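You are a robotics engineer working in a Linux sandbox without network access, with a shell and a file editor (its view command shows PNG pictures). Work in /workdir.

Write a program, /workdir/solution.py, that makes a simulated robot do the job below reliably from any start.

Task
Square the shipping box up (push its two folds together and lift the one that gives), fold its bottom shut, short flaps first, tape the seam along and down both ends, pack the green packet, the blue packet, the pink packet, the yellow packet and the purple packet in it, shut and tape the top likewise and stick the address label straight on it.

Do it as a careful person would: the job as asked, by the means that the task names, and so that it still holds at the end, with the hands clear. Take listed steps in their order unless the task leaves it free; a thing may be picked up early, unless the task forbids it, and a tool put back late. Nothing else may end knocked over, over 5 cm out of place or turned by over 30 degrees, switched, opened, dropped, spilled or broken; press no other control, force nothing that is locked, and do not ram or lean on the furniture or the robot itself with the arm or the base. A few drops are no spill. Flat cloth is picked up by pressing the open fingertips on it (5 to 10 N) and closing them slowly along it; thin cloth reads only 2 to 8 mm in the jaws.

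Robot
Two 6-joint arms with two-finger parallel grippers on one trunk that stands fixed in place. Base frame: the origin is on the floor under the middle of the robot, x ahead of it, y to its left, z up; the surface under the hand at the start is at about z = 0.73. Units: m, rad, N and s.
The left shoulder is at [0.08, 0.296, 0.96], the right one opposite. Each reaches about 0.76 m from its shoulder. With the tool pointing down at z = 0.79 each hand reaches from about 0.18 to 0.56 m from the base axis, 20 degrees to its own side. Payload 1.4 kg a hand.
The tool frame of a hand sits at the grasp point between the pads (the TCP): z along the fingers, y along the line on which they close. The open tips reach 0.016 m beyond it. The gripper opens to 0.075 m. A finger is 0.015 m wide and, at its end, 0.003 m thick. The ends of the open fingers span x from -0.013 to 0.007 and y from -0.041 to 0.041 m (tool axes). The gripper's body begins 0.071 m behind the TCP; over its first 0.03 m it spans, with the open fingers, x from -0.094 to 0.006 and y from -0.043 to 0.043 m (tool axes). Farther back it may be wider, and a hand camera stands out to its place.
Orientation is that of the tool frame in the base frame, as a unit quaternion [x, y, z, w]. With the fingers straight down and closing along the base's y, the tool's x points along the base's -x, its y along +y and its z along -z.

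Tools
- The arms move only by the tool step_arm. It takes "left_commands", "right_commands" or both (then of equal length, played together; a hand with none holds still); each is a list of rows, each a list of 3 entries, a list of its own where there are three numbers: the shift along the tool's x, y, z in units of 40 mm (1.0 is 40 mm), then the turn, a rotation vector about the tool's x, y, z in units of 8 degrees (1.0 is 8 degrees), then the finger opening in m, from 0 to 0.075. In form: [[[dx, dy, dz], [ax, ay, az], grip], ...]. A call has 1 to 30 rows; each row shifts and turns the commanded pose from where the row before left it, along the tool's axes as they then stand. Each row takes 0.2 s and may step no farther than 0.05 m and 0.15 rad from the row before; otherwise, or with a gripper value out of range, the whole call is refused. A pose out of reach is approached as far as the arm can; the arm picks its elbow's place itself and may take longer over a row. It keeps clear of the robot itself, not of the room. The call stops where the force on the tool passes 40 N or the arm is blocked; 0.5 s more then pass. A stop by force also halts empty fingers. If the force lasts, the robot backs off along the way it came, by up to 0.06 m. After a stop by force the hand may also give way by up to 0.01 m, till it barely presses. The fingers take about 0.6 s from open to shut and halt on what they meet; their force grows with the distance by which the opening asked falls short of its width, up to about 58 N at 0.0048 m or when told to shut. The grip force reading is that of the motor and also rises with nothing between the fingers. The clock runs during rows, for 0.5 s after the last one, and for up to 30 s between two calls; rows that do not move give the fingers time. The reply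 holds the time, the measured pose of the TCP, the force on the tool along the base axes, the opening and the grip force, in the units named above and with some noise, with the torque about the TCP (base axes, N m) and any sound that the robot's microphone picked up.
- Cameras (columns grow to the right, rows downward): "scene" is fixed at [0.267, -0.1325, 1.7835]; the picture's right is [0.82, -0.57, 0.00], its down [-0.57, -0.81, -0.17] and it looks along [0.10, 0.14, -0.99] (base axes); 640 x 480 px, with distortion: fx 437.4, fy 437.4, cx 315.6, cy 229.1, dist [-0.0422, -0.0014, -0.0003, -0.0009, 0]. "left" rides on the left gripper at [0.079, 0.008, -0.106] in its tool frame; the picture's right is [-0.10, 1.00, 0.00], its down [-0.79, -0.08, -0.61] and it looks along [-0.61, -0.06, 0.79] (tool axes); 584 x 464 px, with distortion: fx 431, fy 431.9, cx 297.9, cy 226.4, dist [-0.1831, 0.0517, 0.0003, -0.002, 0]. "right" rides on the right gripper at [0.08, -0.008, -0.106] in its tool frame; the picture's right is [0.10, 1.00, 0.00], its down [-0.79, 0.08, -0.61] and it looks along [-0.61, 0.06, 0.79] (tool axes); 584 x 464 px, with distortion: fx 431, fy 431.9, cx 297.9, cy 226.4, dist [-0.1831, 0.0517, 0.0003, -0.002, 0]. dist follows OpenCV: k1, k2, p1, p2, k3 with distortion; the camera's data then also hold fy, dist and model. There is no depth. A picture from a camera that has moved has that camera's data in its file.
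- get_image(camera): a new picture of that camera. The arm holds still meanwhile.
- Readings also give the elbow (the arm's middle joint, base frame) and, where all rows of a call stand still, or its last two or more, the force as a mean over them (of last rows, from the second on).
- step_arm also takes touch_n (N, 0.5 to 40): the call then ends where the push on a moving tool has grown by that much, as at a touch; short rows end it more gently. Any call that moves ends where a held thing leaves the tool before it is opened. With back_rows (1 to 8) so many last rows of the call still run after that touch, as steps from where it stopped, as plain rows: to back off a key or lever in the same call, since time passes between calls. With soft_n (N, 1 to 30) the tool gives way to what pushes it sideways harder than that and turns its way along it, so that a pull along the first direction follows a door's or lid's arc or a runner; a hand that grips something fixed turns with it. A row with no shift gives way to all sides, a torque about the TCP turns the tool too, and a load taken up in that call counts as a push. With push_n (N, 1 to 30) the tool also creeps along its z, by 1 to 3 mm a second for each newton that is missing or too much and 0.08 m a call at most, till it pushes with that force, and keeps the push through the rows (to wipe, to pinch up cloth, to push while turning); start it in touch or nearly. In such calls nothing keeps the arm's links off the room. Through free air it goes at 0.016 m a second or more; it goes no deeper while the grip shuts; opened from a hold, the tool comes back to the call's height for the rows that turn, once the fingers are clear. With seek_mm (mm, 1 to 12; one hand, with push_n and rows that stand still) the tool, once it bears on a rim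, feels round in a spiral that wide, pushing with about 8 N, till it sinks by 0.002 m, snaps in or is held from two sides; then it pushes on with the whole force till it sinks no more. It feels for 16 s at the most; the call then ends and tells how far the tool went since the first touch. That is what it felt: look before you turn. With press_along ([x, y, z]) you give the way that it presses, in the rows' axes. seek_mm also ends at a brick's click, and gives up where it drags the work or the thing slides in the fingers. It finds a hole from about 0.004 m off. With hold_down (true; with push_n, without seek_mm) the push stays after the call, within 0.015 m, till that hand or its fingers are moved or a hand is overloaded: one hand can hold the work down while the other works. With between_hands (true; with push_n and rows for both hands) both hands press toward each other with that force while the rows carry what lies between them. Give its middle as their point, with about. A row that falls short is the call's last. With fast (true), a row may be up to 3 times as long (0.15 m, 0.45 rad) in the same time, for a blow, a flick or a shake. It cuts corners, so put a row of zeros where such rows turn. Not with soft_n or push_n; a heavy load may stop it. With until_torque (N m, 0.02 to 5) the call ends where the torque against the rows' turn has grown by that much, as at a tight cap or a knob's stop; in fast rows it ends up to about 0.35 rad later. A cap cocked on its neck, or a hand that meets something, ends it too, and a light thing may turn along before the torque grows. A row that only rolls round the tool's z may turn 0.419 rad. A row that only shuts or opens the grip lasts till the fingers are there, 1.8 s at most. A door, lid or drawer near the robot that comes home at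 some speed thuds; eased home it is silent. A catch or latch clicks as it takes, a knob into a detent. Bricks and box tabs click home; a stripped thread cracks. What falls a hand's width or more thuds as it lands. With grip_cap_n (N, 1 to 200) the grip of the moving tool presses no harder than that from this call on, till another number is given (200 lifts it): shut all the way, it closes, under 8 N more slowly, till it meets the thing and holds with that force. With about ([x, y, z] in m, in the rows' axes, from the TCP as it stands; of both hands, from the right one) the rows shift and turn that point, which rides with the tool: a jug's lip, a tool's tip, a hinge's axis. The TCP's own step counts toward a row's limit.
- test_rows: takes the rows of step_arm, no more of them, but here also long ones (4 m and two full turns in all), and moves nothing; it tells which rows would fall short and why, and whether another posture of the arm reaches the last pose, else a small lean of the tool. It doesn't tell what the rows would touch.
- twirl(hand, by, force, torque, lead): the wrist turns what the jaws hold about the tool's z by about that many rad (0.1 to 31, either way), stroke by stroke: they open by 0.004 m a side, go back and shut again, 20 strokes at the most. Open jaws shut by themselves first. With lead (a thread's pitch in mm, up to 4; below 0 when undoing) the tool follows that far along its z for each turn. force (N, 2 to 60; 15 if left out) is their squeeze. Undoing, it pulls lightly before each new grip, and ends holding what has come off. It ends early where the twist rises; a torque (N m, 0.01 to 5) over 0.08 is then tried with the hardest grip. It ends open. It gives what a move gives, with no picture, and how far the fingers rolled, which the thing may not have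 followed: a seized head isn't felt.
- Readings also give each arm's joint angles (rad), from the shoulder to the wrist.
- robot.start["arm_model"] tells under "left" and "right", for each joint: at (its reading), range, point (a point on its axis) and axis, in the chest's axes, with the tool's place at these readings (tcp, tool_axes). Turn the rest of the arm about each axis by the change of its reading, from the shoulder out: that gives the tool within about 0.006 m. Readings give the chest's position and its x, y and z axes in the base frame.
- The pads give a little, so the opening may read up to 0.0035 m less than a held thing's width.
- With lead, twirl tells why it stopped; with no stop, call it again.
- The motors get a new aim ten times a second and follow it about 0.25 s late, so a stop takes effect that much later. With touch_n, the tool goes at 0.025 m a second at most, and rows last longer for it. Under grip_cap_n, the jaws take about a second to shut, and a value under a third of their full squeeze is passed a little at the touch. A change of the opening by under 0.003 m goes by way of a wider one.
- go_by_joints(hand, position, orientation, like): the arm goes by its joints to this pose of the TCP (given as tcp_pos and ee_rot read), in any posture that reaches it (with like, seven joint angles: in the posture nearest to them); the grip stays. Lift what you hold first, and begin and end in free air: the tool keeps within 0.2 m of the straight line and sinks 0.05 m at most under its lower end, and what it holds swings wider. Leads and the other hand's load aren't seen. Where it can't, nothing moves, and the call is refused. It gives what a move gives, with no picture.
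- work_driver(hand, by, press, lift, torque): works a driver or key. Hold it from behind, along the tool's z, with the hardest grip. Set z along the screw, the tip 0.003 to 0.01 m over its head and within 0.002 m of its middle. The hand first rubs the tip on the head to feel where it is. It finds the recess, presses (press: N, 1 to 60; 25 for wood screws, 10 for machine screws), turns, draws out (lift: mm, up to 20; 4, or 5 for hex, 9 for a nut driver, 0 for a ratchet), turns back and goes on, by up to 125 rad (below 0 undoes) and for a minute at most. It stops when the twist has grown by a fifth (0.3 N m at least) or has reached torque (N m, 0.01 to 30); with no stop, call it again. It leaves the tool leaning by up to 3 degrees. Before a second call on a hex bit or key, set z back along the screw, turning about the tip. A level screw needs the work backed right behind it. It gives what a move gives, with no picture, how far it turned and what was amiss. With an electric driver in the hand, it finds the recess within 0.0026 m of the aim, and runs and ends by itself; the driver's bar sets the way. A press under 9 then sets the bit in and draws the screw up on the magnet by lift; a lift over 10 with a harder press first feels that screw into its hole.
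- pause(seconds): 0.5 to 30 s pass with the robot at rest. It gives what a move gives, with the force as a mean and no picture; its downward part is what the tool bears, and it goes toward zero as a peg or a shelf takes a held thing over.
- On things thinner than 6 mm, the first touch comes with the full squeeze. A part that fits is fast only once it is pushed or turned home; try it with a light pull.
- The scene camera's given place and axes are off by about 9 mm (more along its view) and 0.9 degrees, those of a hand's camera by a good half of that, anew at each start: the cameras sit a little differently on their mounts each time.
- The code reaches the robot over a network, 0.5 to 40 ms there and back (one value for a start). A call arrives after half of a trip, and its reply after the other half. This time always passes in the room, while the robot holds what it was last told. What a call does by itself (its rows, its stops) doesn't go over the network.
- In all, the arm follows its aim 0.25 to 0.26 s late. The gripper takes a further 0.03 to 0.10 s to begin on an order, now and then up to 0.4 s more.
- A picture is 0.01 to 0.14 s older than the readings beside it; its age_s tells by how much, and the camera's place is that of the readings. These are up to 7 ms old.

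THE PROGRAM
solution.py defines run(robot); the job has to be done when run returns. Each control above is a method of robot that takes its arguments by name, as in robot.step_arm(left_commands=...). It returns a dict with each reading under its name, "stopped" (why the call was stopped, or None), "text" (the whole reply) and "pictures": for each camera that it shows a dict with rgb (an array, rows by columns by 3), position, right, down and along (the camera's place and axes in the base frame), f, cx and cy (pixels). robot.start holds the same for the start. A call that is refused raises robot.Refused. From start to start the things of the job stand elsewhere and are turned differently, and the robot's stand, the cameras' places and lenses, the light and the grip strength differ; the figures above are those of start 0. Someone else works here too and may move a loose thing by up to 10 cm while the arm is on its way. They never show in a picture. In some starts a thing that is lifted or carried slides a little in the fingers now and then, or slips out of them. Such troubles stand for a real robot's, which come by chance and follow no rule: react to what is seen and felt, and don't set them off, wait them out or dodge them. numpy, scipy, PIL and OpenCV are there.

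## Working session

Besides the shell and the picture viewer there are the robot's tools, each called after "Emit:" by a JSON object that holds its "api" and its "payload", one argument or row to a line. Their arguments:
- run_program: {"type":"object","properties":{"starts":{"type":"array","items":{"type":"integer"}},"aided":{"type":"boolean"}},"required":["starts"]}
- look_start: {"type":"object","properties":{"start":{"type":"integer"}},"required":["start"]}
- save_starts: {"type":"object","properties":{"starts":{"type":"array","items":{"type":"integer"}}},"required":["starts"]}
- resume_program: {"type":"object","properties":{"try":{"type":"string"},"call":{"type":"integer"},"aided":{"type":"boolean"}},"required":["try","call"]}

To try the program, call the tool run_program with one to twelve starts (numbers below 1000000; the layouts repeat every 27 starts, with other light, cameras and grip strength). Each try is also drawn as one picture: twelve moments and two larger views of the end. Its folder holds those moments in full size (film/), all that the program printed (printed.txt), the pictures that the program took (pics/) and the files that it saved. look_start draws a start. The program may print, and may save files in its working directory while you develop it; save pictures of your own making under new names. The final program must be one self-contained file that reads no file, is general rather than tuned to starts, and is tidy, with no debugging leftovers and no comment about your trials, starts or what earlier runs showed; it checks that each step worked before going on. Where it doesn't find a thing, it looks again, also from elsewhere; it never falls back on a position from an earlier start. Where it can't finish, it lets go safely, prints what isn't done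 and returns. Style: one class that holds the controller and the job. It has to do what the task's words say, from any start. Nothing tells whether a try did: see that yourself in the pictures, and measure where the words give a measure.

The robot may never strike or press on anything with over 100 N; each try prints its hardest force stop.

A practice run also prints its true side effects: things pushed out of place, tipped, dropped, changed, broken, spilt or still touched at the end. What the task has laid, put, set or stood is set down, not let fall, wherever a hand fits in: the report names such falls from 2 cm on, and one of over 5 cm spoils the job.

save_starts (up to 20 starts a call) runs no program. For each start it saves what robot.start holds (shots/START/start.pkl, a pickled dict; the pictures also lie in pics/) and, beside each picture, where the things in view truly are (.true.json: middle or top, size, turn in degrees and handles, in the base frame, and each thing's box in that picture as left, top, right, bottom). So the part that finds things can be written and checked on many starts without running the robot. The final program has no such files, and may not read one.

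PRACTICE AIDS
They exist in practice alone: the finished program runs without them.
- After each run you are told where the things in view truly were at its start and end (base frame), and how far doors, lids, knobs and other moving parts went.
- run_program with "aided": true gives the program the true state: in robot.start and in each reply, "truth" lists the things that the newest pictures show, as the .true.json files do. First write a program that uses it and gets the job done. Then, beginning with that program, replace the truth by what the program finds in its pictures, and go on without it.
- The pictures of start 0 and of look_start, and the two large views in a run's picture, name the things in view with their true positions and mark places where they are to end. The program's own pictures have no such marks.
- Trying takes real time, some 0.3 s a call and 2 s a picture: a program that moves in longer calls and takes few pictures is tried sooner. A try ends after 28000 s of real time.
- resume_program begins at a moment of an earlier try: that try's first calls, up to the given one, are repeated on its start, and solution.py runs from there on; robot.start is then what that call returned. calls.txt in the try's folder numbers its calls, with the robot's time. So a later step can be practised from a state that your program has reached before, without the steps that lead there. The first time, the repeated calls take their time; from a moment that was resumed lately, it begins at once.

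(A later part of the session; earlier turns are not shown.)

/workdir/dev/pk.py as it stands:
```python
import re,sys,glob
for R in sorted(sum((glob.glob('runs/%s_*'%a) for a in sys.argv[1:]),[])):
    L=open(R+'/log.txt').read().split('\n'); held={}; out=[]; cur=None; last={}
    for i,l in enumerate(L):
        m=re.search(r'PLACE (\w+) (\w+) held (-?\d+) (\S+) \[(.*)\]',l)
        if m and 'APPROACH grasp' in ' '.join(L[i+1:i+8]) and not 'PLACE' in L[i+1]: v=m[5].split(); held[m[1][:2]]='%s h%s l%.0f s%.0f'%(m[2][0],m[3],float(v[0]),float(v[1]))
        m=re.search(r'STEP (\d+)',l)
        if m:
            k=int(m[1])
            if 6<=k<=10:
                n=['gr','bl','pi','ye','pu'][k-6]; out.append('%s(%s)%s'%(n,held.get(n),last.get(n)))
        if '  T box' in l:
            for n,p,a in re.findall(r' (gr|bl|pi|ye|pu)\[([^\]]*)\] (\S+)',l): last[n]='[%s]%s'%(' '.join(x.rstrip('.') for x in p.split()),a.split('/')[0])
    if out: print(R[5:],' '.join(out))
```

```bash
cd /workdir; sed -n '/STEP 10/,$p' runs/063_start151/log.txt | cut -c1-230 | head -22; echo; sed -n '/STEP 9/,$p' runs/063_start142/log.txt | cut -c1-200 | head -12; echo;  sed -n '/STEP 10/,$p' runs/063_start154/log.txt | grep -E "SETBACK|APPROACH|SPOT|SIGHT|VEER|reach" | cut -c1-330
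```

```text
#357 STEP 10 sealing the top t=934 cpu=304
#358     see box 1 0.0 SURE merit 2.27 seen 1.00 off [0. 0. 0.] err [-2. -1. -0.] rot[0. 0. 0.] skew 90/90
#358       T box [0.349 0.094 0.782] d[2. 1. 0.] rot[-0. -0. -0.] skew 90 0 -0 -0 0 gr[ 5. 14. 14.] -0/3 bl[  1. -52.  15.] -2/0 pi[ 2.  7. 42.] 2/3 ye[ 0. 66. 34.] 90/90 pu[ -2. -42.  56.] -89/23
#358 SPOT bring_box -0.58 [ 0.351  0.07  74.235] room 1.00 {'right': 0.65, 'left': -0.58} 10.4s
#358 SETBACK there is no room to work on the box bring_box < fold_short < seal
#358 RECOVER True False
#359   recover 948.2 |l [0.276 0.385 1.078] e[-2. -2.  1.] 0.3d F[ 1.  0. -1.] g59.6/0 |r [ 0.241 -0.408  1.058] e[-1. -0. -2.] 0.2d F[-0.  0.  1.] g65.7/0  
#359       T box [0.349 0.094 0.782] d[2. 1. 0.] rot[-0. -0. -0.] skew 90 0 -0 -0 0
#360   travel 948.9 |l [0.281 0.388 1.077] e[-0. -1. -3.] 0.9d F[-0.  0.  1.] g59.6/0  
#361   travel 949.7 |r [ 0.243 -0.409  1.058] e[-1. -1. -4.] 0.4d F[-1.  1.  2.] g65.7/0  
#362     see box 1 0.0 SURE merit 2.28 seen 1.00 off [-0. -0.  0.] err [-2. -1. -0.] rot[-0.  0.  0.] skew 90/90
#362       T box [0.349 0.094 0.782] d[2. 1. 0.] rot[ 0. -0. -0.] skew 90 0 -0 -0 0 gr[ 5. 14. 14.] -0/3 bl[  1. -52.  15.] -2/0 pi[ 1.  7. 42.] 2/3 ye[ 0. 66. 34.] 90/90 pu[ -2. -42.  56.] -89/23
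#362 SPOT bring_box -0.44 [ 0.344  0.076 97.907] room 1.00 {'right': 0.96, 'left': -0.44} 9.6s
#362 SETBACK there is no room to work on the box bring_box < fold_short < seal
#362 RECOVER True False
#363   recover 962.3 |l [0.282 0.388 1.078] e[1. 0. 0.] 0.3d F[-0.  0.  0.] g67.5/0 |r [ 0.242 -0.41   1.053] e[-1. -1. -5.] 0.5d F[-1.  1.  2.] g73.5/0  
#363       T box [0.349 0.094 0.782] d[2. 1. 0.] rot[ 0. -0. -0.] skew 90 0 -0 -0 0
#364   travel 963.0 |l [0.28  0.39  1.083] e[-1.  2.  2.] 0.8d F[ 0. -0. -0.] g67.5/0  
#365   travel 963.9 |r [ 0.245 -0.409  1.06 ] e[ 0. -1. -2.] 0.5d F[-1.  0.  2.] g73.5/0  
#366     see box 1 0.0 SURE merit 2.28 seen 1.00 off [0. 0. 0.] err [-2. -1. -0.] rot[-0.  0.  0.] skew 90/90
#366       T box [0.349 0.094 0.782] d[2. 1. 0.] rot[ 0. -0. -0.] skew 90 0 -0 -0 0 gr[ 5. 14. 14.] -0/3 bl[  1. -52.  15.] -2/0 pi[ 2.  7. 42.] 2/3 ye[ 0. 66. 34.] 90/90 pu[ -2. -42.  56.] -89/23
#366 SPOT bring_box -1.00 [ 0.343  0.058 89.007] room 1.00 {'right': 1.0, 'left': -1.0} 9.3s

#343 STEP 9 packing the purple packet t=872 cpu=247
#344     see box 1 0.0 SURE merit 2.30 seen 1.00 off [ 0. -0.  0.] err [-1. -0. -0.] rot[-0.  0. -0.] skew 90/91
#344       T box [0.352 0.092 0.782] d[1. 0. 0.] rot[ 0. -0.  0.] skew 91 0 0 0 -0 gr[-1. 60. 16.] 1/0 bl[  2. -59.  15.] 0/0 pi[-2. -2. 10.] -10/3 ye[-5. 46. 46.] -89/0
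#344 PLACE purple left held 0 -0.96 [37.863 -1.676 -0.499 -0.008  0.012 14.368 -4.693  8.27   0.042 -0.039]
#344 PLACE purple right held 0 0.39 [-11.685   2.491  -0.422  -0.      0.014 -48.      7.557  -4.446  -0.033  -0.027]
#344 SETBACK the purple packet is out of reach drag < drag < choose_pick < pack
#344 RECOVER True False
#345   recover 887.9 |l [0.256 0.402 1.082] e[-1.  1.  4.] 0.4d F[ 1.  1. -1.] g59.3/0 |r [ 0.252 -0.404  1.069] e[-0. -2.  3.] 0.2d F[ 1. -0. -1.] g61.7/0  
#345       T box [0.352 0.092 0.782] d[1. 0. 0.] rot[ 0. -0.  0.] skew 91 0 0 0 -0
#346   travel 888.6 |l [0.257 0.399 1.073] e[-2.  1.  3.] 0.3d F[ 1.  1. -2.] g59.3/0  
#347   travel 889.4 |r [ 0.252 -0.402  1.066] e[-1. -2.  2.] 0.3d F[ 1. -0. -1.] g61.7/0  
#348     see box 1 0.0 SURE merit 2.29 seen 1.00 off [ 0. -0.  0.] err [-1. -0. -0.] rot[-0.  0. -0.] skew 90/91

#424 APPROACH fold_short box right 1.00 [170.56  14.8   48.49  53.81  24.78 -21.8  -12.06  -3.55] left 1.00 [138.61  40.    50.7   46.42  18.71 -30.4    0.96  -7.47]
#435 SPOT bring_box 0.57 [ 0.418  0.127 33.417] room 1.06 {'right': 0.57, 'left': 0.85, 'hold': 0.95} 49.3s
#435 APPROACH steer box left 1.00 [0. 0.]
#443 APPROACH fold_long box right 0.49 [ 0.06 48.2  42.   58.81 18.82] left 0.84 [110.4  -26.93  59.24  60.   -15.    45.    -2.7  -14.81]
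#454 VEER 0 room 1.06
#454 APPROACH take_gun gun left 1.50 
#465 SIGHT shift 1.5 turned -0.9 true piv 0.2 roller off [-6. -2. -3.]
#472 SIGHT shift 1.3 turned 0.0 true piv 0.8 roller off [-7.  0. -1.]
#474   tape_seam 1257.9 |r [0.447 0.152 0.847] e[-29.  69.   3.] 26.0d F[-15. -38.  20.] g55.2/0  right hand out of reach, approached as far as the arm can: row 1 (row 1: the arm would meet the other arm; short by 0.015 m and 0.052 rad)
#474 SETBACK a pose is out of reach heed_stop < send < move < tape_seam < seal
#475   recover 1258.6 |l [0.342 0.069 1.04 ] e[0. 0. 0.] 0.0d F[ 0. -1. -0.] g21.7/53 |r [0.447 0.152 0.847] e[-0.  0. -0.] 0.2d F[-0. -0. -0.] g63.3/0  left hand out of reach, approached as far as the arm can: row 1 (row 1: the arm would meet the other arm; short by 0.038 m and 0.122 rad)
#489 SPOT bring_box 0.55 [ 0.414  0.139 33.766] room 1.02 {'right': 0.55, 'left': 0.85, 'hold': 0.95} 45.3s
#489 APPROACH carry_box box right 0.79 [ 65.16 -21.21  40.  ] left 0.86 [139.43  28.26  28.57]
#496 APPROACH fold_long box right 0.51 [ 0.07 47.99 42.   81.51 24.04] left 0.85 [ 99.97 -11.32  57.65  59.73  -4.83  -7.39  10.07 -19.68]
#507 VEER 0 room 1.14
#507 APPROACH take_gun gun left 1.50 
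#518 SIGHT shift 6.4 turned 0.8 true piv -0.4 roller off [-6. -2. -4.]
#523   tape_seam 1407.7 |l [0.331 0.062 1.039] e[-18. -13.  -4.] 1.4d F[-21.  30.   5.] g21.7/53  left hand out of reach, approached as far as the arm can: row 4 (row 4: the arm would meet the other arm; short by 0.008 m and 0.0 rad) heard: rip
#525 SIGHT shift 6.6 turned 0.0 true piv -0.9 roller off [-7. -0. -6.]
#529 SETBACK a pose is out of the left arm's reach posture < move < roll_tape < tape_seam < seal
#542 SPOT bring_box 0.49 [ 0.418  0.111 35.944] room 1.09 {'right': 0.49, 'left': 0.84, 'hold': 0.89} 59.1s
#542 APPROACH carry_box box right 0.45 [ 48.27 -34.93  40.  ] left 0.80 [153.49  26.02  26.2 ]
#549 APPROACH fold_long box right 0.42 [ 0.05 53.96 45.19 56.29 22.83] left 0.82 [51.62 33.74 48.47 60.   30.96 28.77  2.46 18.26]
#560 VEER 0 room 1.20
#560 APPROACH take_gun gun left 1.50 
#571 SIGHT shift 10.3 turned -3.6 true piv -0.1 roller off [-5. -2. -2.]
#578 SIGHT shift 2.0 turned 0.0 true piv 0.1 roller off [-6. -1. -2.]
#580   tape_seam 1568.5 |r [0.441 0.112 0.846] e[ 1. 85.  2.] 33.1d F[-13. -39.  11.] g54.6/0  right hand out of reach, approached as far as the arm can: row 1 (row 1: the arm would meet the other arm; short by 0.005 m and 0.017 rad)
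#580 SETBACK a pose is out of reach heed_stop < send < move < tape_seam < seal
#594 SPOT bring_box 0.46 [ 0.411  0.104 35.319] room 1.04 {'right': 0.46, 'left': 0.82, 'hold': 0.91} 51.7s
#594 APPROACH carry_box box right 0.47 [ 41.13 -35.    40.  ] left 0.73 [153.87  25.61  27.58]
#601 APPROACH fold_long box right 0.50 [ 0.07 49.35 42.21 65.93 14.69] left 0.84 [120.   -32.39  70.    60.     3.52  17.87   8.43  -2.19]
```

```bash
cd /workdir; for r in 150 151 154 157; do echo == $r; n=$(grep -n "SETBACK stopped.*left the tool" runs/063_start$r/log.txt | head -1 | cut -d: -f1); sed -n "$((n-6)),$((n+9))p" runs/063_start$r/log.txt | grep -v " see " | sed -E 's/T box \[[^]]*\] d\[[^]]*\] rot\[[^]]*\] skew [0-9]+( -?[0-9]+){4}//' | cut -c1-175; done
```

```text
== 150
#258       
#259   grasp 616.3 |l [0.59  0.018 0.756] e[ 5. -3.  4.] 1.3d F[-0.  0. -1.] g43.1/19  
#259       
#260   grasp 617.9 |l [0.585 0.02  0.799] e[-1. -0.  1.] 0.1d F[-0.  0.  0.] g30.5/0  
#260        pink in hand [32. -2. 47.] yaw 115 tilt 0
#261   travel 619.0 |l [0.587 0.019 0.801] e[ 221.  -64. -202.] 52.5d F[ 2. 12. 26.] g7.4/0 stopped in row 1 (left hand): the held thing left the tool; the commanded pose is n
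#261 SETBACK stopped in row 1 (left hand): the held thing left the tool; the commanded pose is now the measured one heed_stop < send < swing < travel < fetch < pack
#261 RECOVER True False
#262   recover 620.8 |l [0.587 0.02  0.803] e[-1.  1.  2.] 0.2d F[ 1. -0. -1.] g0.0/36 |r [ 0.269 -0.403  1.071] e[0. 0. 0.] 0.1d F[-0. -0. -0.] g20.1/0  
#262        pink in hand [35. -4. 51.] yaw 115 tilt 0
#263   back_off 622.1 |l [0.579 0.03  0.83 ] e[-2.  1. -5.] 1.1d F[0. 0. 1.] g0.0/36  
#263       
#264   travel 622.8 |l [0.578 0.031 0.83 ] e[-3.  2. -5.] 1.1d F[ 0. -0.  1.] g0.0/37  
#265   travel 623.5 |r [ 0.269 -0.403  1.071] e[0. 0. 0.] 0.1d F[-0. -0. -0.] g20.1/0  
#266   travel 628.4 |l [0.25  0.393 1.066] e[-2. -0.  0.] 0.3d F[ 1.  0. -1.] g0.0/37  
#267   travel 629.1 |r [ 0.274 -0.401  1.072] e[ 1. -1. -3.] 0.7d F[-1.  1.  2.] g20.1/0  
== 151
#223   set_down 574.2 |l [0.343 0.099 0.831] e[-4.  2. -3.] 0.6d F[0. 0. 1.] g53.2/20  
#223        green in hand [ 5. -2. 14.] yaw -104 tilt 10 gr[ 7. 11. 80.] 3/10
#224   set_down 576.3 |l [0.339 0.099 0.783] e[-4.  3. -2.] 0.6d F[0. 0. 1.] g52.8/21  
#224        green in hand [ 4. -2. 13.] yaw -104 tilt 10 gr[ 6. 15. 32.] 3/10
#225   set_down 577.3 |l [0.34  0.099 0.783] e[-3.  3.  0.] 0.4d F[ 0.  0. -1.] g44.0/0 stopped in row 3 (left hand): the held thing left the tool; the commanded pose is now t
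#225        green in hand [ 6. -2. 30.] yaw -108 tilt 3 gr[ 6. 14. 15.] -1/3
#225 SETBACK stopped in row 3 (left hand): the held thing left the tool; the commanded pose is now the measured one heed_stop < send < move < set_down < fetch < pack
#225 RECOVER True False
#226   recover 579.0 |l [0.341 0.098 0.783] e[ 1. -1.  1.] 0.2d F[-0.  0. -0.] g0.1/36 |r [ 0.242 -0.407  1.061] e[-0. -0. -0.] 0.1d F[0. 0. 0.] g20.2/0  
#226        green in hand [ 6. -3. 31.] yaw -108 tilt 3
#227   back_off 580.4 |l [0.341 0.1   0.82 ] e[0. 0. 0.] 0.4d F[ 0. -0.  1.] g0.1/37  
#227       
#228   travel 581.1 |l [0.342 0.099 0.821] e[ 1. -0.  2.] 0.1d F[ 0. -0.  0.] g0.1/37  
#229   travel 581.8 |r [ 0.242 -0.407  1.061] e[-0. -0. -0.] 0.1d F[0. 0. 0.] g20.2/0  
#230   travel 587.3 |l [0.278 0.388 1.077] e[-3. -0. -3.] 0.8d F[-0. -0.  1.] g0.1/37  
#231   travel 588.1 |r [ 0.245 -0.408  1.061] e[ 0. -0. -2.] 0.6d F[-0.  0.  1.] g20.2/0  
== 154
#394       
#395   grasp 1040.2 |r [ 0.376 -0.135  0.752] e[-4. -0. -2.] 0.5d F[-0. -0. -0.] g50.6/20  
#395       
#396   grasp 1041.3 |r [ 0.378 -0.135  0.798] e[-2. -0. -1.] 0.5d F[-0. -0.  2.] g50.6/19  
#396        purple in hand [-1.  0. 12.] yaw 57 tilt 0
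#397   travel 1045.5 |r [ 0.461 -0.166  1.014] e[  89. -235.   11.] 50.6d F[-61.  54.  46.] g27.1/0 stopped in row 16 (right hand): the held thing left the tool; the commanded
#397 SETBACK stopped in row 16 (right hand): the held thing left the tool; the commanded pose is now the measured one heed_stop < send < swing < travel < fetch < pack
#397 RECOVER True False
#398   recover 1047.2 |l [0.267 0.398 1.076] e[0. 0. 0.] 0.0d F[0. 0. 0.] g20.2/0 |r [ 0.461 -0.167  1.013] e[ 0. -1. -1.] 0.3d F[-0.  0.  0.] g0.0/38  
#398        purple in hand [-80. 164. 202.] yaw 110 tilt 0
#399   back_off 1048.6 |r [ 0.445 -0.166  1.043] e[-1. -5. -2.] 0.9d F[-1.  1.  2.] g0.0/39  
#399       
#400   travel 1049.3 |l [0.267 0.398 1.076] e[0. 0. 0.] 0.0d F[0. 0. 0.] g20.2/0  
#401   travel 1050.0 |r [ 0.445 -0.162  1.045] e[-1. -0.  0.] 0.4d F[0. 0. 0.] g0.0/39  
#402   travel 1050.8 |l [0.269 0.397 1.075] e[ 0.  0. -2.] 0.6d F[-1. -0.  1.] g20.2/0  
#403   travel 1055.0 |r [ 0.254 -0.407  1.067] e[ 0. -0. -1.] 0.2d F[-0.  0.  0.] g0.0/39  
== 157
#312       
#313   grasp 789.0 |r [ 0.6   -0.046  0.76 ] e[1. 2. 3.] 1.1d F[-1. -1. -0.] g46.5/20  
#313       
#314   grasp 790.1 |r [ 0.597 -0.051  0.798] e[-2. -3. -4.] 0.8d F[-0.  0.  1.] g46.5/20  
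#314        yellow in hand [-5. -1. 16.] yaw 147 tilt 2
#315   travel 793.0 |r [ 0.586 -0.028  0.895] e[ 255. -132. -107.] 140.2d F[-74.  22.  38.] g22.9/0 stopped in row 8 (right hand): the held thing left the tool; the commanded 
#315 SETBACK stopped in row 8 (right hand): the held thing left the tool; the commanded pose is now the measured one heed_stop < send < swing < travel < fetch < pack
#315 RECOVER True False
#316   recover 794.7 |l [0.27  0.404 1.078] e[ 0. -0.  0.] 0.1d F[-0.  0. -0.] g59.8/0 |r [ 0.587 -0.031  0.89 ] e[ 1. -3. -5.] 0.8d F[-0.  0.  1.] g0.1/42  
#316        yellow in hand [-27.  59. 132.] yaw 138 tilt 0
#317   back_off 796.0 |r [ 0.575 -0.028  0.919] e[  1.  -1. -10.] 1.1d F[-2.  0.  1.] g0.1/42  
#317       
#318   travel 796.8 |l [0.27  0.404 1.078] e[ 0. -0.  0.] 0.1d F[-0.  0. -0.] g59.8/0  
#319   travel 797.5 |r [ 0.574 -0.028  0.924] e[-0. -1. -4.] 0.5d F[-1.  0.  1.] g0.1/42  
#320   travel 798.2 |l [0.273 0.403 1.079] e[-0.  1. -1.] 0.4d F[-0. -0.  1.] g59.8/0  
#321   travel 802.4 |r [ 0.267 -0.406  1.075] e[-1.  1. -1.] 0.1d F[-0.  0.  0.] g0.1/42  
```

```bash
cd /workdir; grep -E "^#(52[3-9]|47[1-4]) " runs/063_start154/log.txt | cut -c1-200; for r in 151 161; do grep -B7 "fingers have missed" runs/063_start$r/log.txt | grep -v "T box" | cut -c1-150;  grep -B14 "fingers have missed" runs/063_start$r/log.txt | grep APPROACH; done; python3 dev/pk.py runs/063_start* | cut -c1-200
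```

```text
#472 SIGHT shift 1.3 turned 0.0 true piv 0.8 roller off [-7.  0. -1.]
#473   tape_seam 1257.1 |l [0.342 0.069 1.04 ] e[-3. -4. -4.] 1.7d F[-3.  5. -4.] g21.7/53  
#473       T box [0.419 0.134 0.782] d[1. 1. 0.] rot[-0. -0. -0.] skew 88 91 90 90 90 gun slip [-8. -1. -4.] roller [-69.   1.   8.]
#474   tape_seam 1257.9 |r [0.447 0.152 0.847] e[-29.  69.   3.] 26.0d F[-15. -38.  20.] g55.2/0  right hand out of reach, approached as far as the arm can: row 1 (row 1: the arm would meet the other 
#474       T box [0.419 0.134 0.782] d[1. 1. 0.] rot[-0. -0. -0.] skew 88 91 90 90 90 gun slip [-8. -1. -4.] roller [-69.   1.   8.]
#474 SETBACK a pose is out of reach heed_stop < send < move < tape_seam < seal
#474 RECOVER True False
#523   tape_seam 1407.7 |l [0.331 0.062 1.039] e[-18. -13.  -4.] 1.4d F[-21.  30.   5.] g21.7/53  left hand out of reach, approached as far as the arm can: row 4 (row 4: the arm would meet the other a
#523       T box [0.422 0.138 0.782] d[1. 3. 0.] rot[ 0. -0. -1.] skew 88 91 90 90 90 gun slip [-7. -0. -4.] roller [-85.   0.   7.]
#525 SIGHT shift 6.6 turned 0.0 true piv -0.9 roller off [-7. -0. -6.]
#526   tape_seam 1410.4 |l [0.327 0.065 1.037] e[-1.  4. -7.] 1.9d F[ 2. -4. -6.] g21.7/53  
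#526       T box [0.422 0.138 0.782] d[1. 3. 0.] rot[ 0. -0. -1.] skew 88 91 90 90 90 gun slip [-10.  -2.  -4.] roller [-86.   9.   5.]
#527   tape_seam 1414.2 |r [0.478 0.087 0.843] e[-1.  2. -1.] 0.8d F[  0.  -1. -13.] g0.2/40  
#527       T box [0.422 0.138 0.782] d[1. 3. 0.] rot[ 0. -0. -1.] skew 88 91 90 90 90 gun slip [-10.  -2.  -4.] roller [-87.   9.   5.]
#528   tape_seam 1420.6 |l [0.534 0.222 0.998] e[-25.  10. -22.] 10.7d F[20. -9. 12.] g21.8/53  heard: rip, rip, rip, rip
#528       T box [0.422 0.138 0.782] d[1. 3. 0.] rot[ 0. -0. -1.] skew 88 91 90 90 90 gun slip [-8.  4. -4.] roller [25. 40.  3.]
#529   tape_seam 1422.7 |l [0.571 0.254 0.943] e[-40.   8. -51.] 16.2d F[40. -9. 25.] g22.2/53  
#529       T box [0.422 0.138 0.782] d[1. 3. 0.] rot[ 0. -0. -1.] skew 88 91 90 90 90 gun slip [-6.  4. -4.] roller [25. 51.  2.]
#529 SETBACK a pose is out of the left arm's reach posture < move < roll_tape < tape_seam < seal
#529 RECOVER True False
#239     see purple 1 0.5 no merit 0.00 seen 0.00 off [522.  -3.   0.] err [523.  -3.   0.] -12
#239     see purple 1 0.5 no merit 0.00 seen 0.00 off [   6. -297.    0.] err [   7. -297.   13.] -12
#239     see purple 1 0.5 no merit 1.06 seen 1.00 off [-20. -15.   0.] err [-20. -15.  25.] -0
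#240   grasp 610.2 |l [0.614 0.169 0.762] e[-1. -2.  1.] 0.3d F[-0.  0. -0.] g74.2/0  
#241   grasp 614.7 |l [0.613 0.17  0.755] e[-2. -1. -5.] 0.4d F[-1.  0.  1.] g0.1/18  
#241 SETBACK the fingers have missed the blue packet grasp < fetch < pack
#235 APPROACH grasp blue left 0.88 [  0.67   1.25 -10.97]
#252     see pink 2 0.0 no merit 0.48 seen 0.18 off [3. 9. 0.] err [-18. -68.   0.] -2
#252     see pink 2 0.01 no merit 0.35 seen 0.11 off [ 6. 10.  0.] err [-15. -66.   0.] -3
#252     see box 1 0.0 SURE merit 2.17 seen 0.93 off [0. 1. 0.] err [-1.  0. -0.] rot[0. 0. 0.] skew 90/89
#253   grasp 612.7 |l [0.602 0.062 0.751] e[-4. -2. -1.] 0.1d F[-1.  1.  0.] g66.2/0  
#254   grasp 616.9 |l [0.6   0.06  0.748] e[-5. -4. -4.] 0.7d F[-1.  1.  0.] g0.0/20  
#254 SETBACK the fingers have missed the pink packet grasp < fetch < pack
#248 APPROACH grasp pink left 0.88 [34.82  1.71  1.05]
```

```bash
cd /workdir && wc -l src/* && cat src/70_pack.py
```

```text
   193 src/00_head.py
   119 src/10_arm.py
   169 src/20_move.py
   240 src/25_room.py
   192 src/30_calib.py
   144 src/35_see.py
    61 src/40_box.py
   159 src/42_find.py
   126 src/45_square.py
   136 src/50_turn.py
   168 src/55_flaps.py
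   144 src/60_gun.py
   155 src/65_tape.py
   236 src/70_pack.py
    83 src/75_label.py
    61 src/80_job.py
  2386 total

    # ---------------------------------------------------------------- packing

    def shaft(self, but=()):
        """Everything solid, with the upright flaps made thick, so that no part of a hand is taken to pass outside them."""
        flaps = [self.upper_flap(self.box, index) for index in SHORT + LONG]
        return stack(self.solids(but=but) + [(centre + rot[:, 2] * 0.015, rot, half + [0.003, 0, 0.015]) for centre, rot, half in flaps])

    def plan_pick(self, name, hand, pose, most_lean, tries=100):
        """The best grasp across a packet's width, as upright as may be."""
        (centre, rot), (_, width, height) = pose, PACKETS[name]

        def route(spin, lean, off, side):
            tool = rot @ about(Z, spin + off) @ leaning(lean, side)
            point = centre + Z * (height / 2 - BITE) + tool[:, 2] * [0.008, 0.008, 0]
            return [touch(point + Z * up, tool, width + 0.022) for up in (0.045, 0.0)]

        scenes = [(self.shaft if self.in_box(name) else self.blocks)(but=[name])] * 2
        return max((self.choose(hand, partial(route, spin), [-35, -18, -12], [most_lean, 18, 12], scenes, first=[0, 0, 0],
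                                tries=tries, cost=np.array([0.003, 0.005, 0.01])) for spin in (0, 180)),
                   key=lambda choice: choice.score)

    def plan_place(self, name, hand, held=0.0):
        """A way down into the box for a packet that was grasped with the fingers leaning by so much, and on to any shove.

        It leads till the packet's lowest corner is on its slot, or as little above it as may be, and then lets it swivel flat.
        """
        (middle, frame), size, (*slot, turned) = self.seam(), np.array(PACKETS[name]), SLOTS[name]
        tips, scenes = np.array([0.008 * np.sin(np.radians(held)), 0, size[2] / 2 - BITE]), [self.shaft(PACKETS)] * 20
        corners = (CORNERS * size / 2 - tips) @ leaning(held, 0) + Z * 0.015

        def judge(spin, floor, lean, side, yaw, across, hover, first_lean, first_side, last_side, *entry):
            lying, unturned = frame @ about(Z, spin + turned + yaw), frame @ about(Z, spin)
            tool, first, last = (rot @ about(X, s) @ leaning(a, 0) for rot, a, s in (
                (lying, lean, side), (lying, first_lean, first_side), (unturned, lean, last_side)))
            corner = np.sign([held - lean, -side, -1]) * size / 2
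            foot = self.inside(*np.add(slot, [0, across, hover + size[2] / 2])) + lying @ corner
            down, flat = (foot + lying @ about(X, side) @ about(Y, tilt) @ (tips - corner) for tilt in (held - lean, 0))
            shift = frame[:, 0] * ((flat - down) @ frame[:, 0]) * 0.6  # keeps the hand in the middle between the short flaps
            over, twist = middle + frame @ [*entry, FLAP + 0.07], turn_of(first.T @ tool)
            way_in = [touch(over + (down + shift - over) * share, first @ turn(twist * min(1.0, 1.5 * share)), size[1] + 0.008)
                      for share in ENTRY]
            points = np.array([way.place + corners @ way.rot.T - middle for way in way_in]) @ frame
            gaps = np.maximum(([LENGTH / 2, WIDTH / 2] - np.abs(points[..., :2])).min(-1), points[..., 2] - FLAP)
            room = (gaps.min(1) / np.interp(ENTRY, [0.25, 0.5, 0.78, 1], [BERTH, 0.01, 0.005, 0.002])).min()
            press = -Z * np.interp(abs(held - lean), [10, 35], [0, 4]) * (1 - hover / 0.02)
            swivel = [touch(point, tool, size[1] + 0.008, press) for point in (flat + shift, flat)]
            shove = [touch(self.inside(0, *step[:2]), last, step[2]) for step in SHOVES.get(name, ())]
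            score, route, path = self.rate(hand, way_in + swivel + shove, scenes, None, np.inf if room < floor else floor)
            return min(score, room), route, path

        most, index = np.array([48, 28, 8, 0.008, 0.014, 48, 40, 12, 0.06, 0.04]), np.arange(10)
        cost = np.array([0.002, 0.003, 0.005, 10, 5, 0.0005, 0.0005, 0.004, 0.3, 0.3])

        def search(spin):
            return spin, self.best_of(partial(judge, spin), -most * (index != 4), most, 0 * most, 800, cost=cost)

        spin, plan = max(map(search, (0, 180)), key=lambda found: found[1].score)
        for _ in range(3):
            if -0.3 < plan.score < 0.35:
                plan = max(plan, search(spin)[1], key=lambda plan: plan.score)
        return plan

    def drag(self, name, worth):
        """Press on a thing, on its roll if it is the gun, and draw it to where its pose is worth most.

        A packet that stands on its side or its end tips over when it is drawn.
        """
        (centre, rot), scene, firm = self.things[name], self.blocks(but=[name]), self.blocks(but=[name, *PACKETS])
        (middle, _, half), standing = SOLIDS[name][name == "gun"], rot[2, 2] < 0.5
        outline = self.edge_points(placed(SOLIDS[name], centre, rot), 0.02)[0] * [1, 1, 0] + Z * (TABLE + 0.02)

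        def way_of(shift, bow):
            """The shift so far at some share of the way, which may bow to one side."""
            return lambda share: shift * share + cross(Z, unit(shift)) * bow * min(share, 1 - share) * 2

        def toll(way):
            """Brushing other packets costs something; hitting the rest, or leaving the known part of the table, is ruled out."""
            points = [outline + way(share) for share in np.linspace(0, 1, 9)]
            gaps, firm_gaps = ([self.gaps(there, blocks).min() for there in points] for blocks in (scene, firm))
            wanted = min(0.012, gaps[0] - 0.001)
            if min(gaps[-1], *firm_gaps) < wanted or np.any((centre + way(1))[:2] < [self.edge + 0.05, min(self.rim, centre[1])]):
                return np.inf
            return np.linalg.norm(way(0.5)) * 2 + 0.6 * (min(gaps) < wanted)

        def route(way, u, v, spin, yaw, lean, last_lean):
            ahead, press = unit(way(0.5)), -Z * (9.0 if name == "gun" else 3.5)
            top = centre + (Z * (centre[2] - TABLE) if standing else rot @ (middle + [u, v, half[2]]) - ahead * 0.007)
            draw, square = press + ahead * 5 * (name == "gun"), (90, 180)[self.drags[name] % 2]
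            if max(lean, last_lean) > 42:  # a finger that lies low grips only with its flat or its edge, and not always with both
                spin = square * round(spin / square)
            return [touch(top + way(share) + Z * up, about(Z, yaw) @ about(Y, 180 - lean - (last_lean - lean) * share) @ about(Z, spin),
                          0.0, push) for share, up, push in ((0, 0.025, 0 * Z), (0, 0.003, 0 * Z), (0, 0.001, press), (0.5, 0.001, draw),
                                                             (1, 0.001, draw), (1, 0.001, 0 * Z), (1, 0.025, 0 * Z))]

        shifts = [rot[:, 2] * length for length in (0.055, -0.055)] if standing else [
            about(Z, yaw) @ X * length for length in (0.04, 0.08, 0.12, 0.17, 0.22) for yaw in range(0, 360, 20)]
        bows = (0, 0.07, -0.07) if name in PACKETS and not standing else (0,)
        ways = [min((way_of(shift, bow) for bow in bows if abs(bow) < 0.5 * np.linalg.norm(shift)), key=toll)
                for shift in shifts if standing or shift[0] < 0.05]
        ways = [(min(worth((centre + way(1), rot)), 1.0) - toll(way), way) for way in ways if toll(way) < np.inf]
        plans = []
        for gain, way in sorted(ways, key=lambda pair: -pair[0])[:12]:
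            for hand in self.free_hands():
                ahead, (u, v, _) = heading(centre - ARM_ROOT * [1, SIDE[hand], 1]), np.multiply(half, [0.45, 0.2, 0])
                plan = self.choose(hand, partial(route, way), [-u, -v, -180, ahead - 60, 0, 0], [u, v, 180, ahead + 60, 65, 65],
                                   tries=500, first=[0, 0, 0, ahead, 20, 20], cost=np.array([4, 8, 0, 0, 0.003, 0.003]))
                if plan.score > -0.25:  # with its costs set aside, such a plan still has room
                    merit = min(plan.score, 0.6) + 0.3 * gain - 0.02 * max(plan.values[4] - 38, 0)
                    plans.append((merit, hand, plan._replace(score=plan.score + 0.25), way))
            if any(plan.score > 0.85 for _, _, plan, _ in plans):
                break
        self.check(plans, "the %s is out of reach" % NAMES[name])
        _, hand, plan, way = max(plans, key=lambda plan: plan[0])
        self.approach(name, **{hand: plan})
        self.things[name] = (centre + way(1), rot)
        self.drags[name] += 1
        self.move(0.025, **{hand: plan.route[1:3]})
        self.move(0.06, **{hand: plan.route[3:]})
        self.take_stock(name)

    def grasp(self, name, hand, pick):
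        """Grasp a packet and lift it."""
        self.approach(name, **{hand: pick})
        self.move(0.06, **{hand: pick.route[1]})
        self.fingers(3, dict(grip_cap_n=22), **{hand: 0.0})
        self.check(abs(self.state[hand + "_finger_gap"] - PACKETS[name][1]) < 0.008, "the fingers have missed the " + NAMES[name])
        (centre, rot), (tcp, tool) = self.things[name], self.pose(hand)
        corners = np.array([(u, v, w) for u in (-1, 0, 1) for v in (-1, 1) for w in (-1, 1)]) * PACKETS[name] / 2 @ rot.T + centre
        self.holding[hand], self.way_back = name, pick.route + pick.route[-1:] * 2
        self.cargo[hand] = np.c_[(corners - tcp) @ tool, np.full((len(corners), 2), [0.016, 0.0])]
        self.move(0.08, **{hand: pick.route[0]._replace(opening=0.0)})

    def set_down(self, hand, route):
        """Set a packet down along a route, holding it loosely on the last two stretches. If the hand catches, it goes back up."""
        self.travel(hand, self.posture(hand, *route[0][:2]), speed=0.15)
        way_in, done = [way._replace(opening=0.0) for way in route], 0
        for end, speed, most in ((len(route) // 2 - 1, 0.09, 0.016), (len(route) - 4, 0.06, 0.014), (len(route) - 2, 0.04, 0.024)):
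            if end > done:
                self.move(speed, **{hand: way_in[done:end]})
                done = end
            self.check(self.state[hand + "_finger_gap"] > 0.015, "a packet has slipped out of the fingers")
            if np.linalg.norm(self.pose(hand)[0] - self.target(hand)[0]) > most:
                self.move(0.06, **{hand: way_in[max(done - 2, 0)::-1]})
                raise Setback("the %s hand catches on its way down" % hand)
        self.move(0.04, 1, dict(grip_cap_n=2), **{hand: way_in[-3:]})
        self.let_go(hand)
        self.move(0.1, 2, dict(grip_cap_n=200), **{hand: route[-1]._replace(push=np.zeros(3))})

    def in_box(self, name):
        return np.all(np.abs((self.things[name][0] - self.box.centre) @ self.box.rot)[:2] < (LENGTH / 2, WIDTH / 2))

    def pack_room(self):
        """How well the box stands for packing: across the robot's front, where both hands reach down into it."""
        off = np.abs(np.subtract([*self.box.centre[:2], heading(self.seam()[1][:, 0])], PACKING)) / [0.03, 0.06, 4]
        return min(1.5 - 0.5 * off.max(), (self.box.centre[0] - self.edge - 0.06) / BERTH)

    def slot(self, name):
        """The pose that a packet is to have in the box."""
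        along, across, height, turned = SLOTS[name]
        across = np.sign(across) * ((WIDTH - PACKETS[name][1]) / 2 - 0.002) if name in SHOVES else across
        return self.inside(along, across, height + PACKETS[name][2] / 2), self.seam()[1] @ about(Z, turned)

    def choose_pick(self, name):
        """The hand that best takes a packet into the box, its grasp and its way in. One that is out of reach is first drawn nearer.

        A packet that is grasped with the fingers leaning far needs more room in the box and lands less exactly.
        """
        places = {hand: self.plan_place(name, hand).score for hand in HANDS}
        if max(places.values()) < 0.2 and not self.in_box(name):
            self.steer(*PACKING[:2], PACKING[2] - heading(self.seam()[1][:, 0]))
            places = {hand: self.plan_place(name, hand).score for hand in HANDS}
        hands = [hand for hand in HANDS if places[hand] > np.clip(max(places.values()) - 0.05, 0.05, 0.27)]
        self.check(hands, "there is no way into the box for the " + NAMES[name])

        def worth(pose):
            score = max(self.plan_pick(name, hand, pose, most_lean, 24).score for hand in hands)
            return score if score > 0 else -15 * np.linalg.norm(pose[0][:2] - [0.5, 0.05])

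        limit = 52
        for count in range(8):
            if self.things[name][1][2, 2] < 0.5:
                self.drag(name, lambda pose: -np.linalg.norm(pose[0][:2] - [0.4, 0]))
                continue
            most_lean, final = min(limit, 36) if name in SHOVES and not self.drags[name] else limit, count > 5 or self.in_box(name)
            picks = {hand: self.plan_pick(name, hand, self.things[name], most_lean) for hand in hands}
            hand = max(hands, key=lambda hand: (picks[hand].score > 0.5, picks[hand].score + places[hand]))
            if picks[hand].score < 0.5 and not final:
                self.drag(name, worth)
                continue
            place = self.plan_place(name, hand, picks[hand].values[0])
            if place.score > min(0.25, places[hand] - 0.12) or final:
                return hand, picks[hand], place
            limit = max(picks[hand].values[0] - 18, 0)
        raise Setback("the %s doesn't lie flat" % NAMES[name])

    def fetch(self, name, hand, pick, place):
        """Carry a packet into its slot."""
        self.check(place.score > 0, "there is no way into the box for the " + NAMES[name])
        self.park(OTHER[hand])
        self.grasp(name, hand, pick)
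        self.travel(hand, place.path[0], speed=0.15)
        self.aim_anew("box", hand, [place])
        way_in, shove = place.route[:len(ENTRY) + 2], place.route[len(ENTRY) + 2:]
        brushed, self.brushed = self.brushed, True
        self.set_down(hand, way_in)
        self.things[name] = self.slot(name)
        if shove:
            self.move(0.08, 2, **{hand: [way_in[6], shove[0]]})
            self.move(0.05, 2, **{hand: shove[1:-1]})
        self.move(0.11, **{hand: (shove[-1:] or way_in[7:5:-1]) + way_in[5::-1]})
        self.brushed = brushed
        self.park(hand)

    def pack(self, name):
        """See a packet into the box. The flaps may hide it there; then it counts as packed if it isn't anywhere else."""
        self.take_stock()
        if not self.packed and not self.in_box(name):
            self.bring_box([0.32, 0.05, 68], [0.41, 0.2, 80], PACKING, self.pack_room, self.plan_short)
        if name in self.lost:
            with suppress(Setback):
                self.take_stock(name)
            self.check(name not in self.lost or self.in_box(name), "the %s isn't in sight" % NAMES[name])
        if not self.in_box(name):
            self.fetch(name, *self.choose_pick(name))
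        elif np.linalg.norm(self.things[name][0] - self.slot(name)[0]) > 0.02 and name not in self.lost and self.things[name][1][2, 2] > 0.5:
            hand, pick, place = self.choose_pick(name)
            if pick.score > 0.2 and place.score > 0:
                self.fetch(name, hand, pick, place)
        self.take_stock()
        self.lost.add(name)
        self.follow(name, [self.look("scene")], 0.0)
        self.lost.discard(name)
        self.check(self.in_box(name), "the %s isn't in the box" % NAMES[name])
        centre, rot = self.things.pop(name)
        self.packed[name] = (self.box.rot.T @ (centre - self.box.centre), self.box.rot.T @ rot)
```

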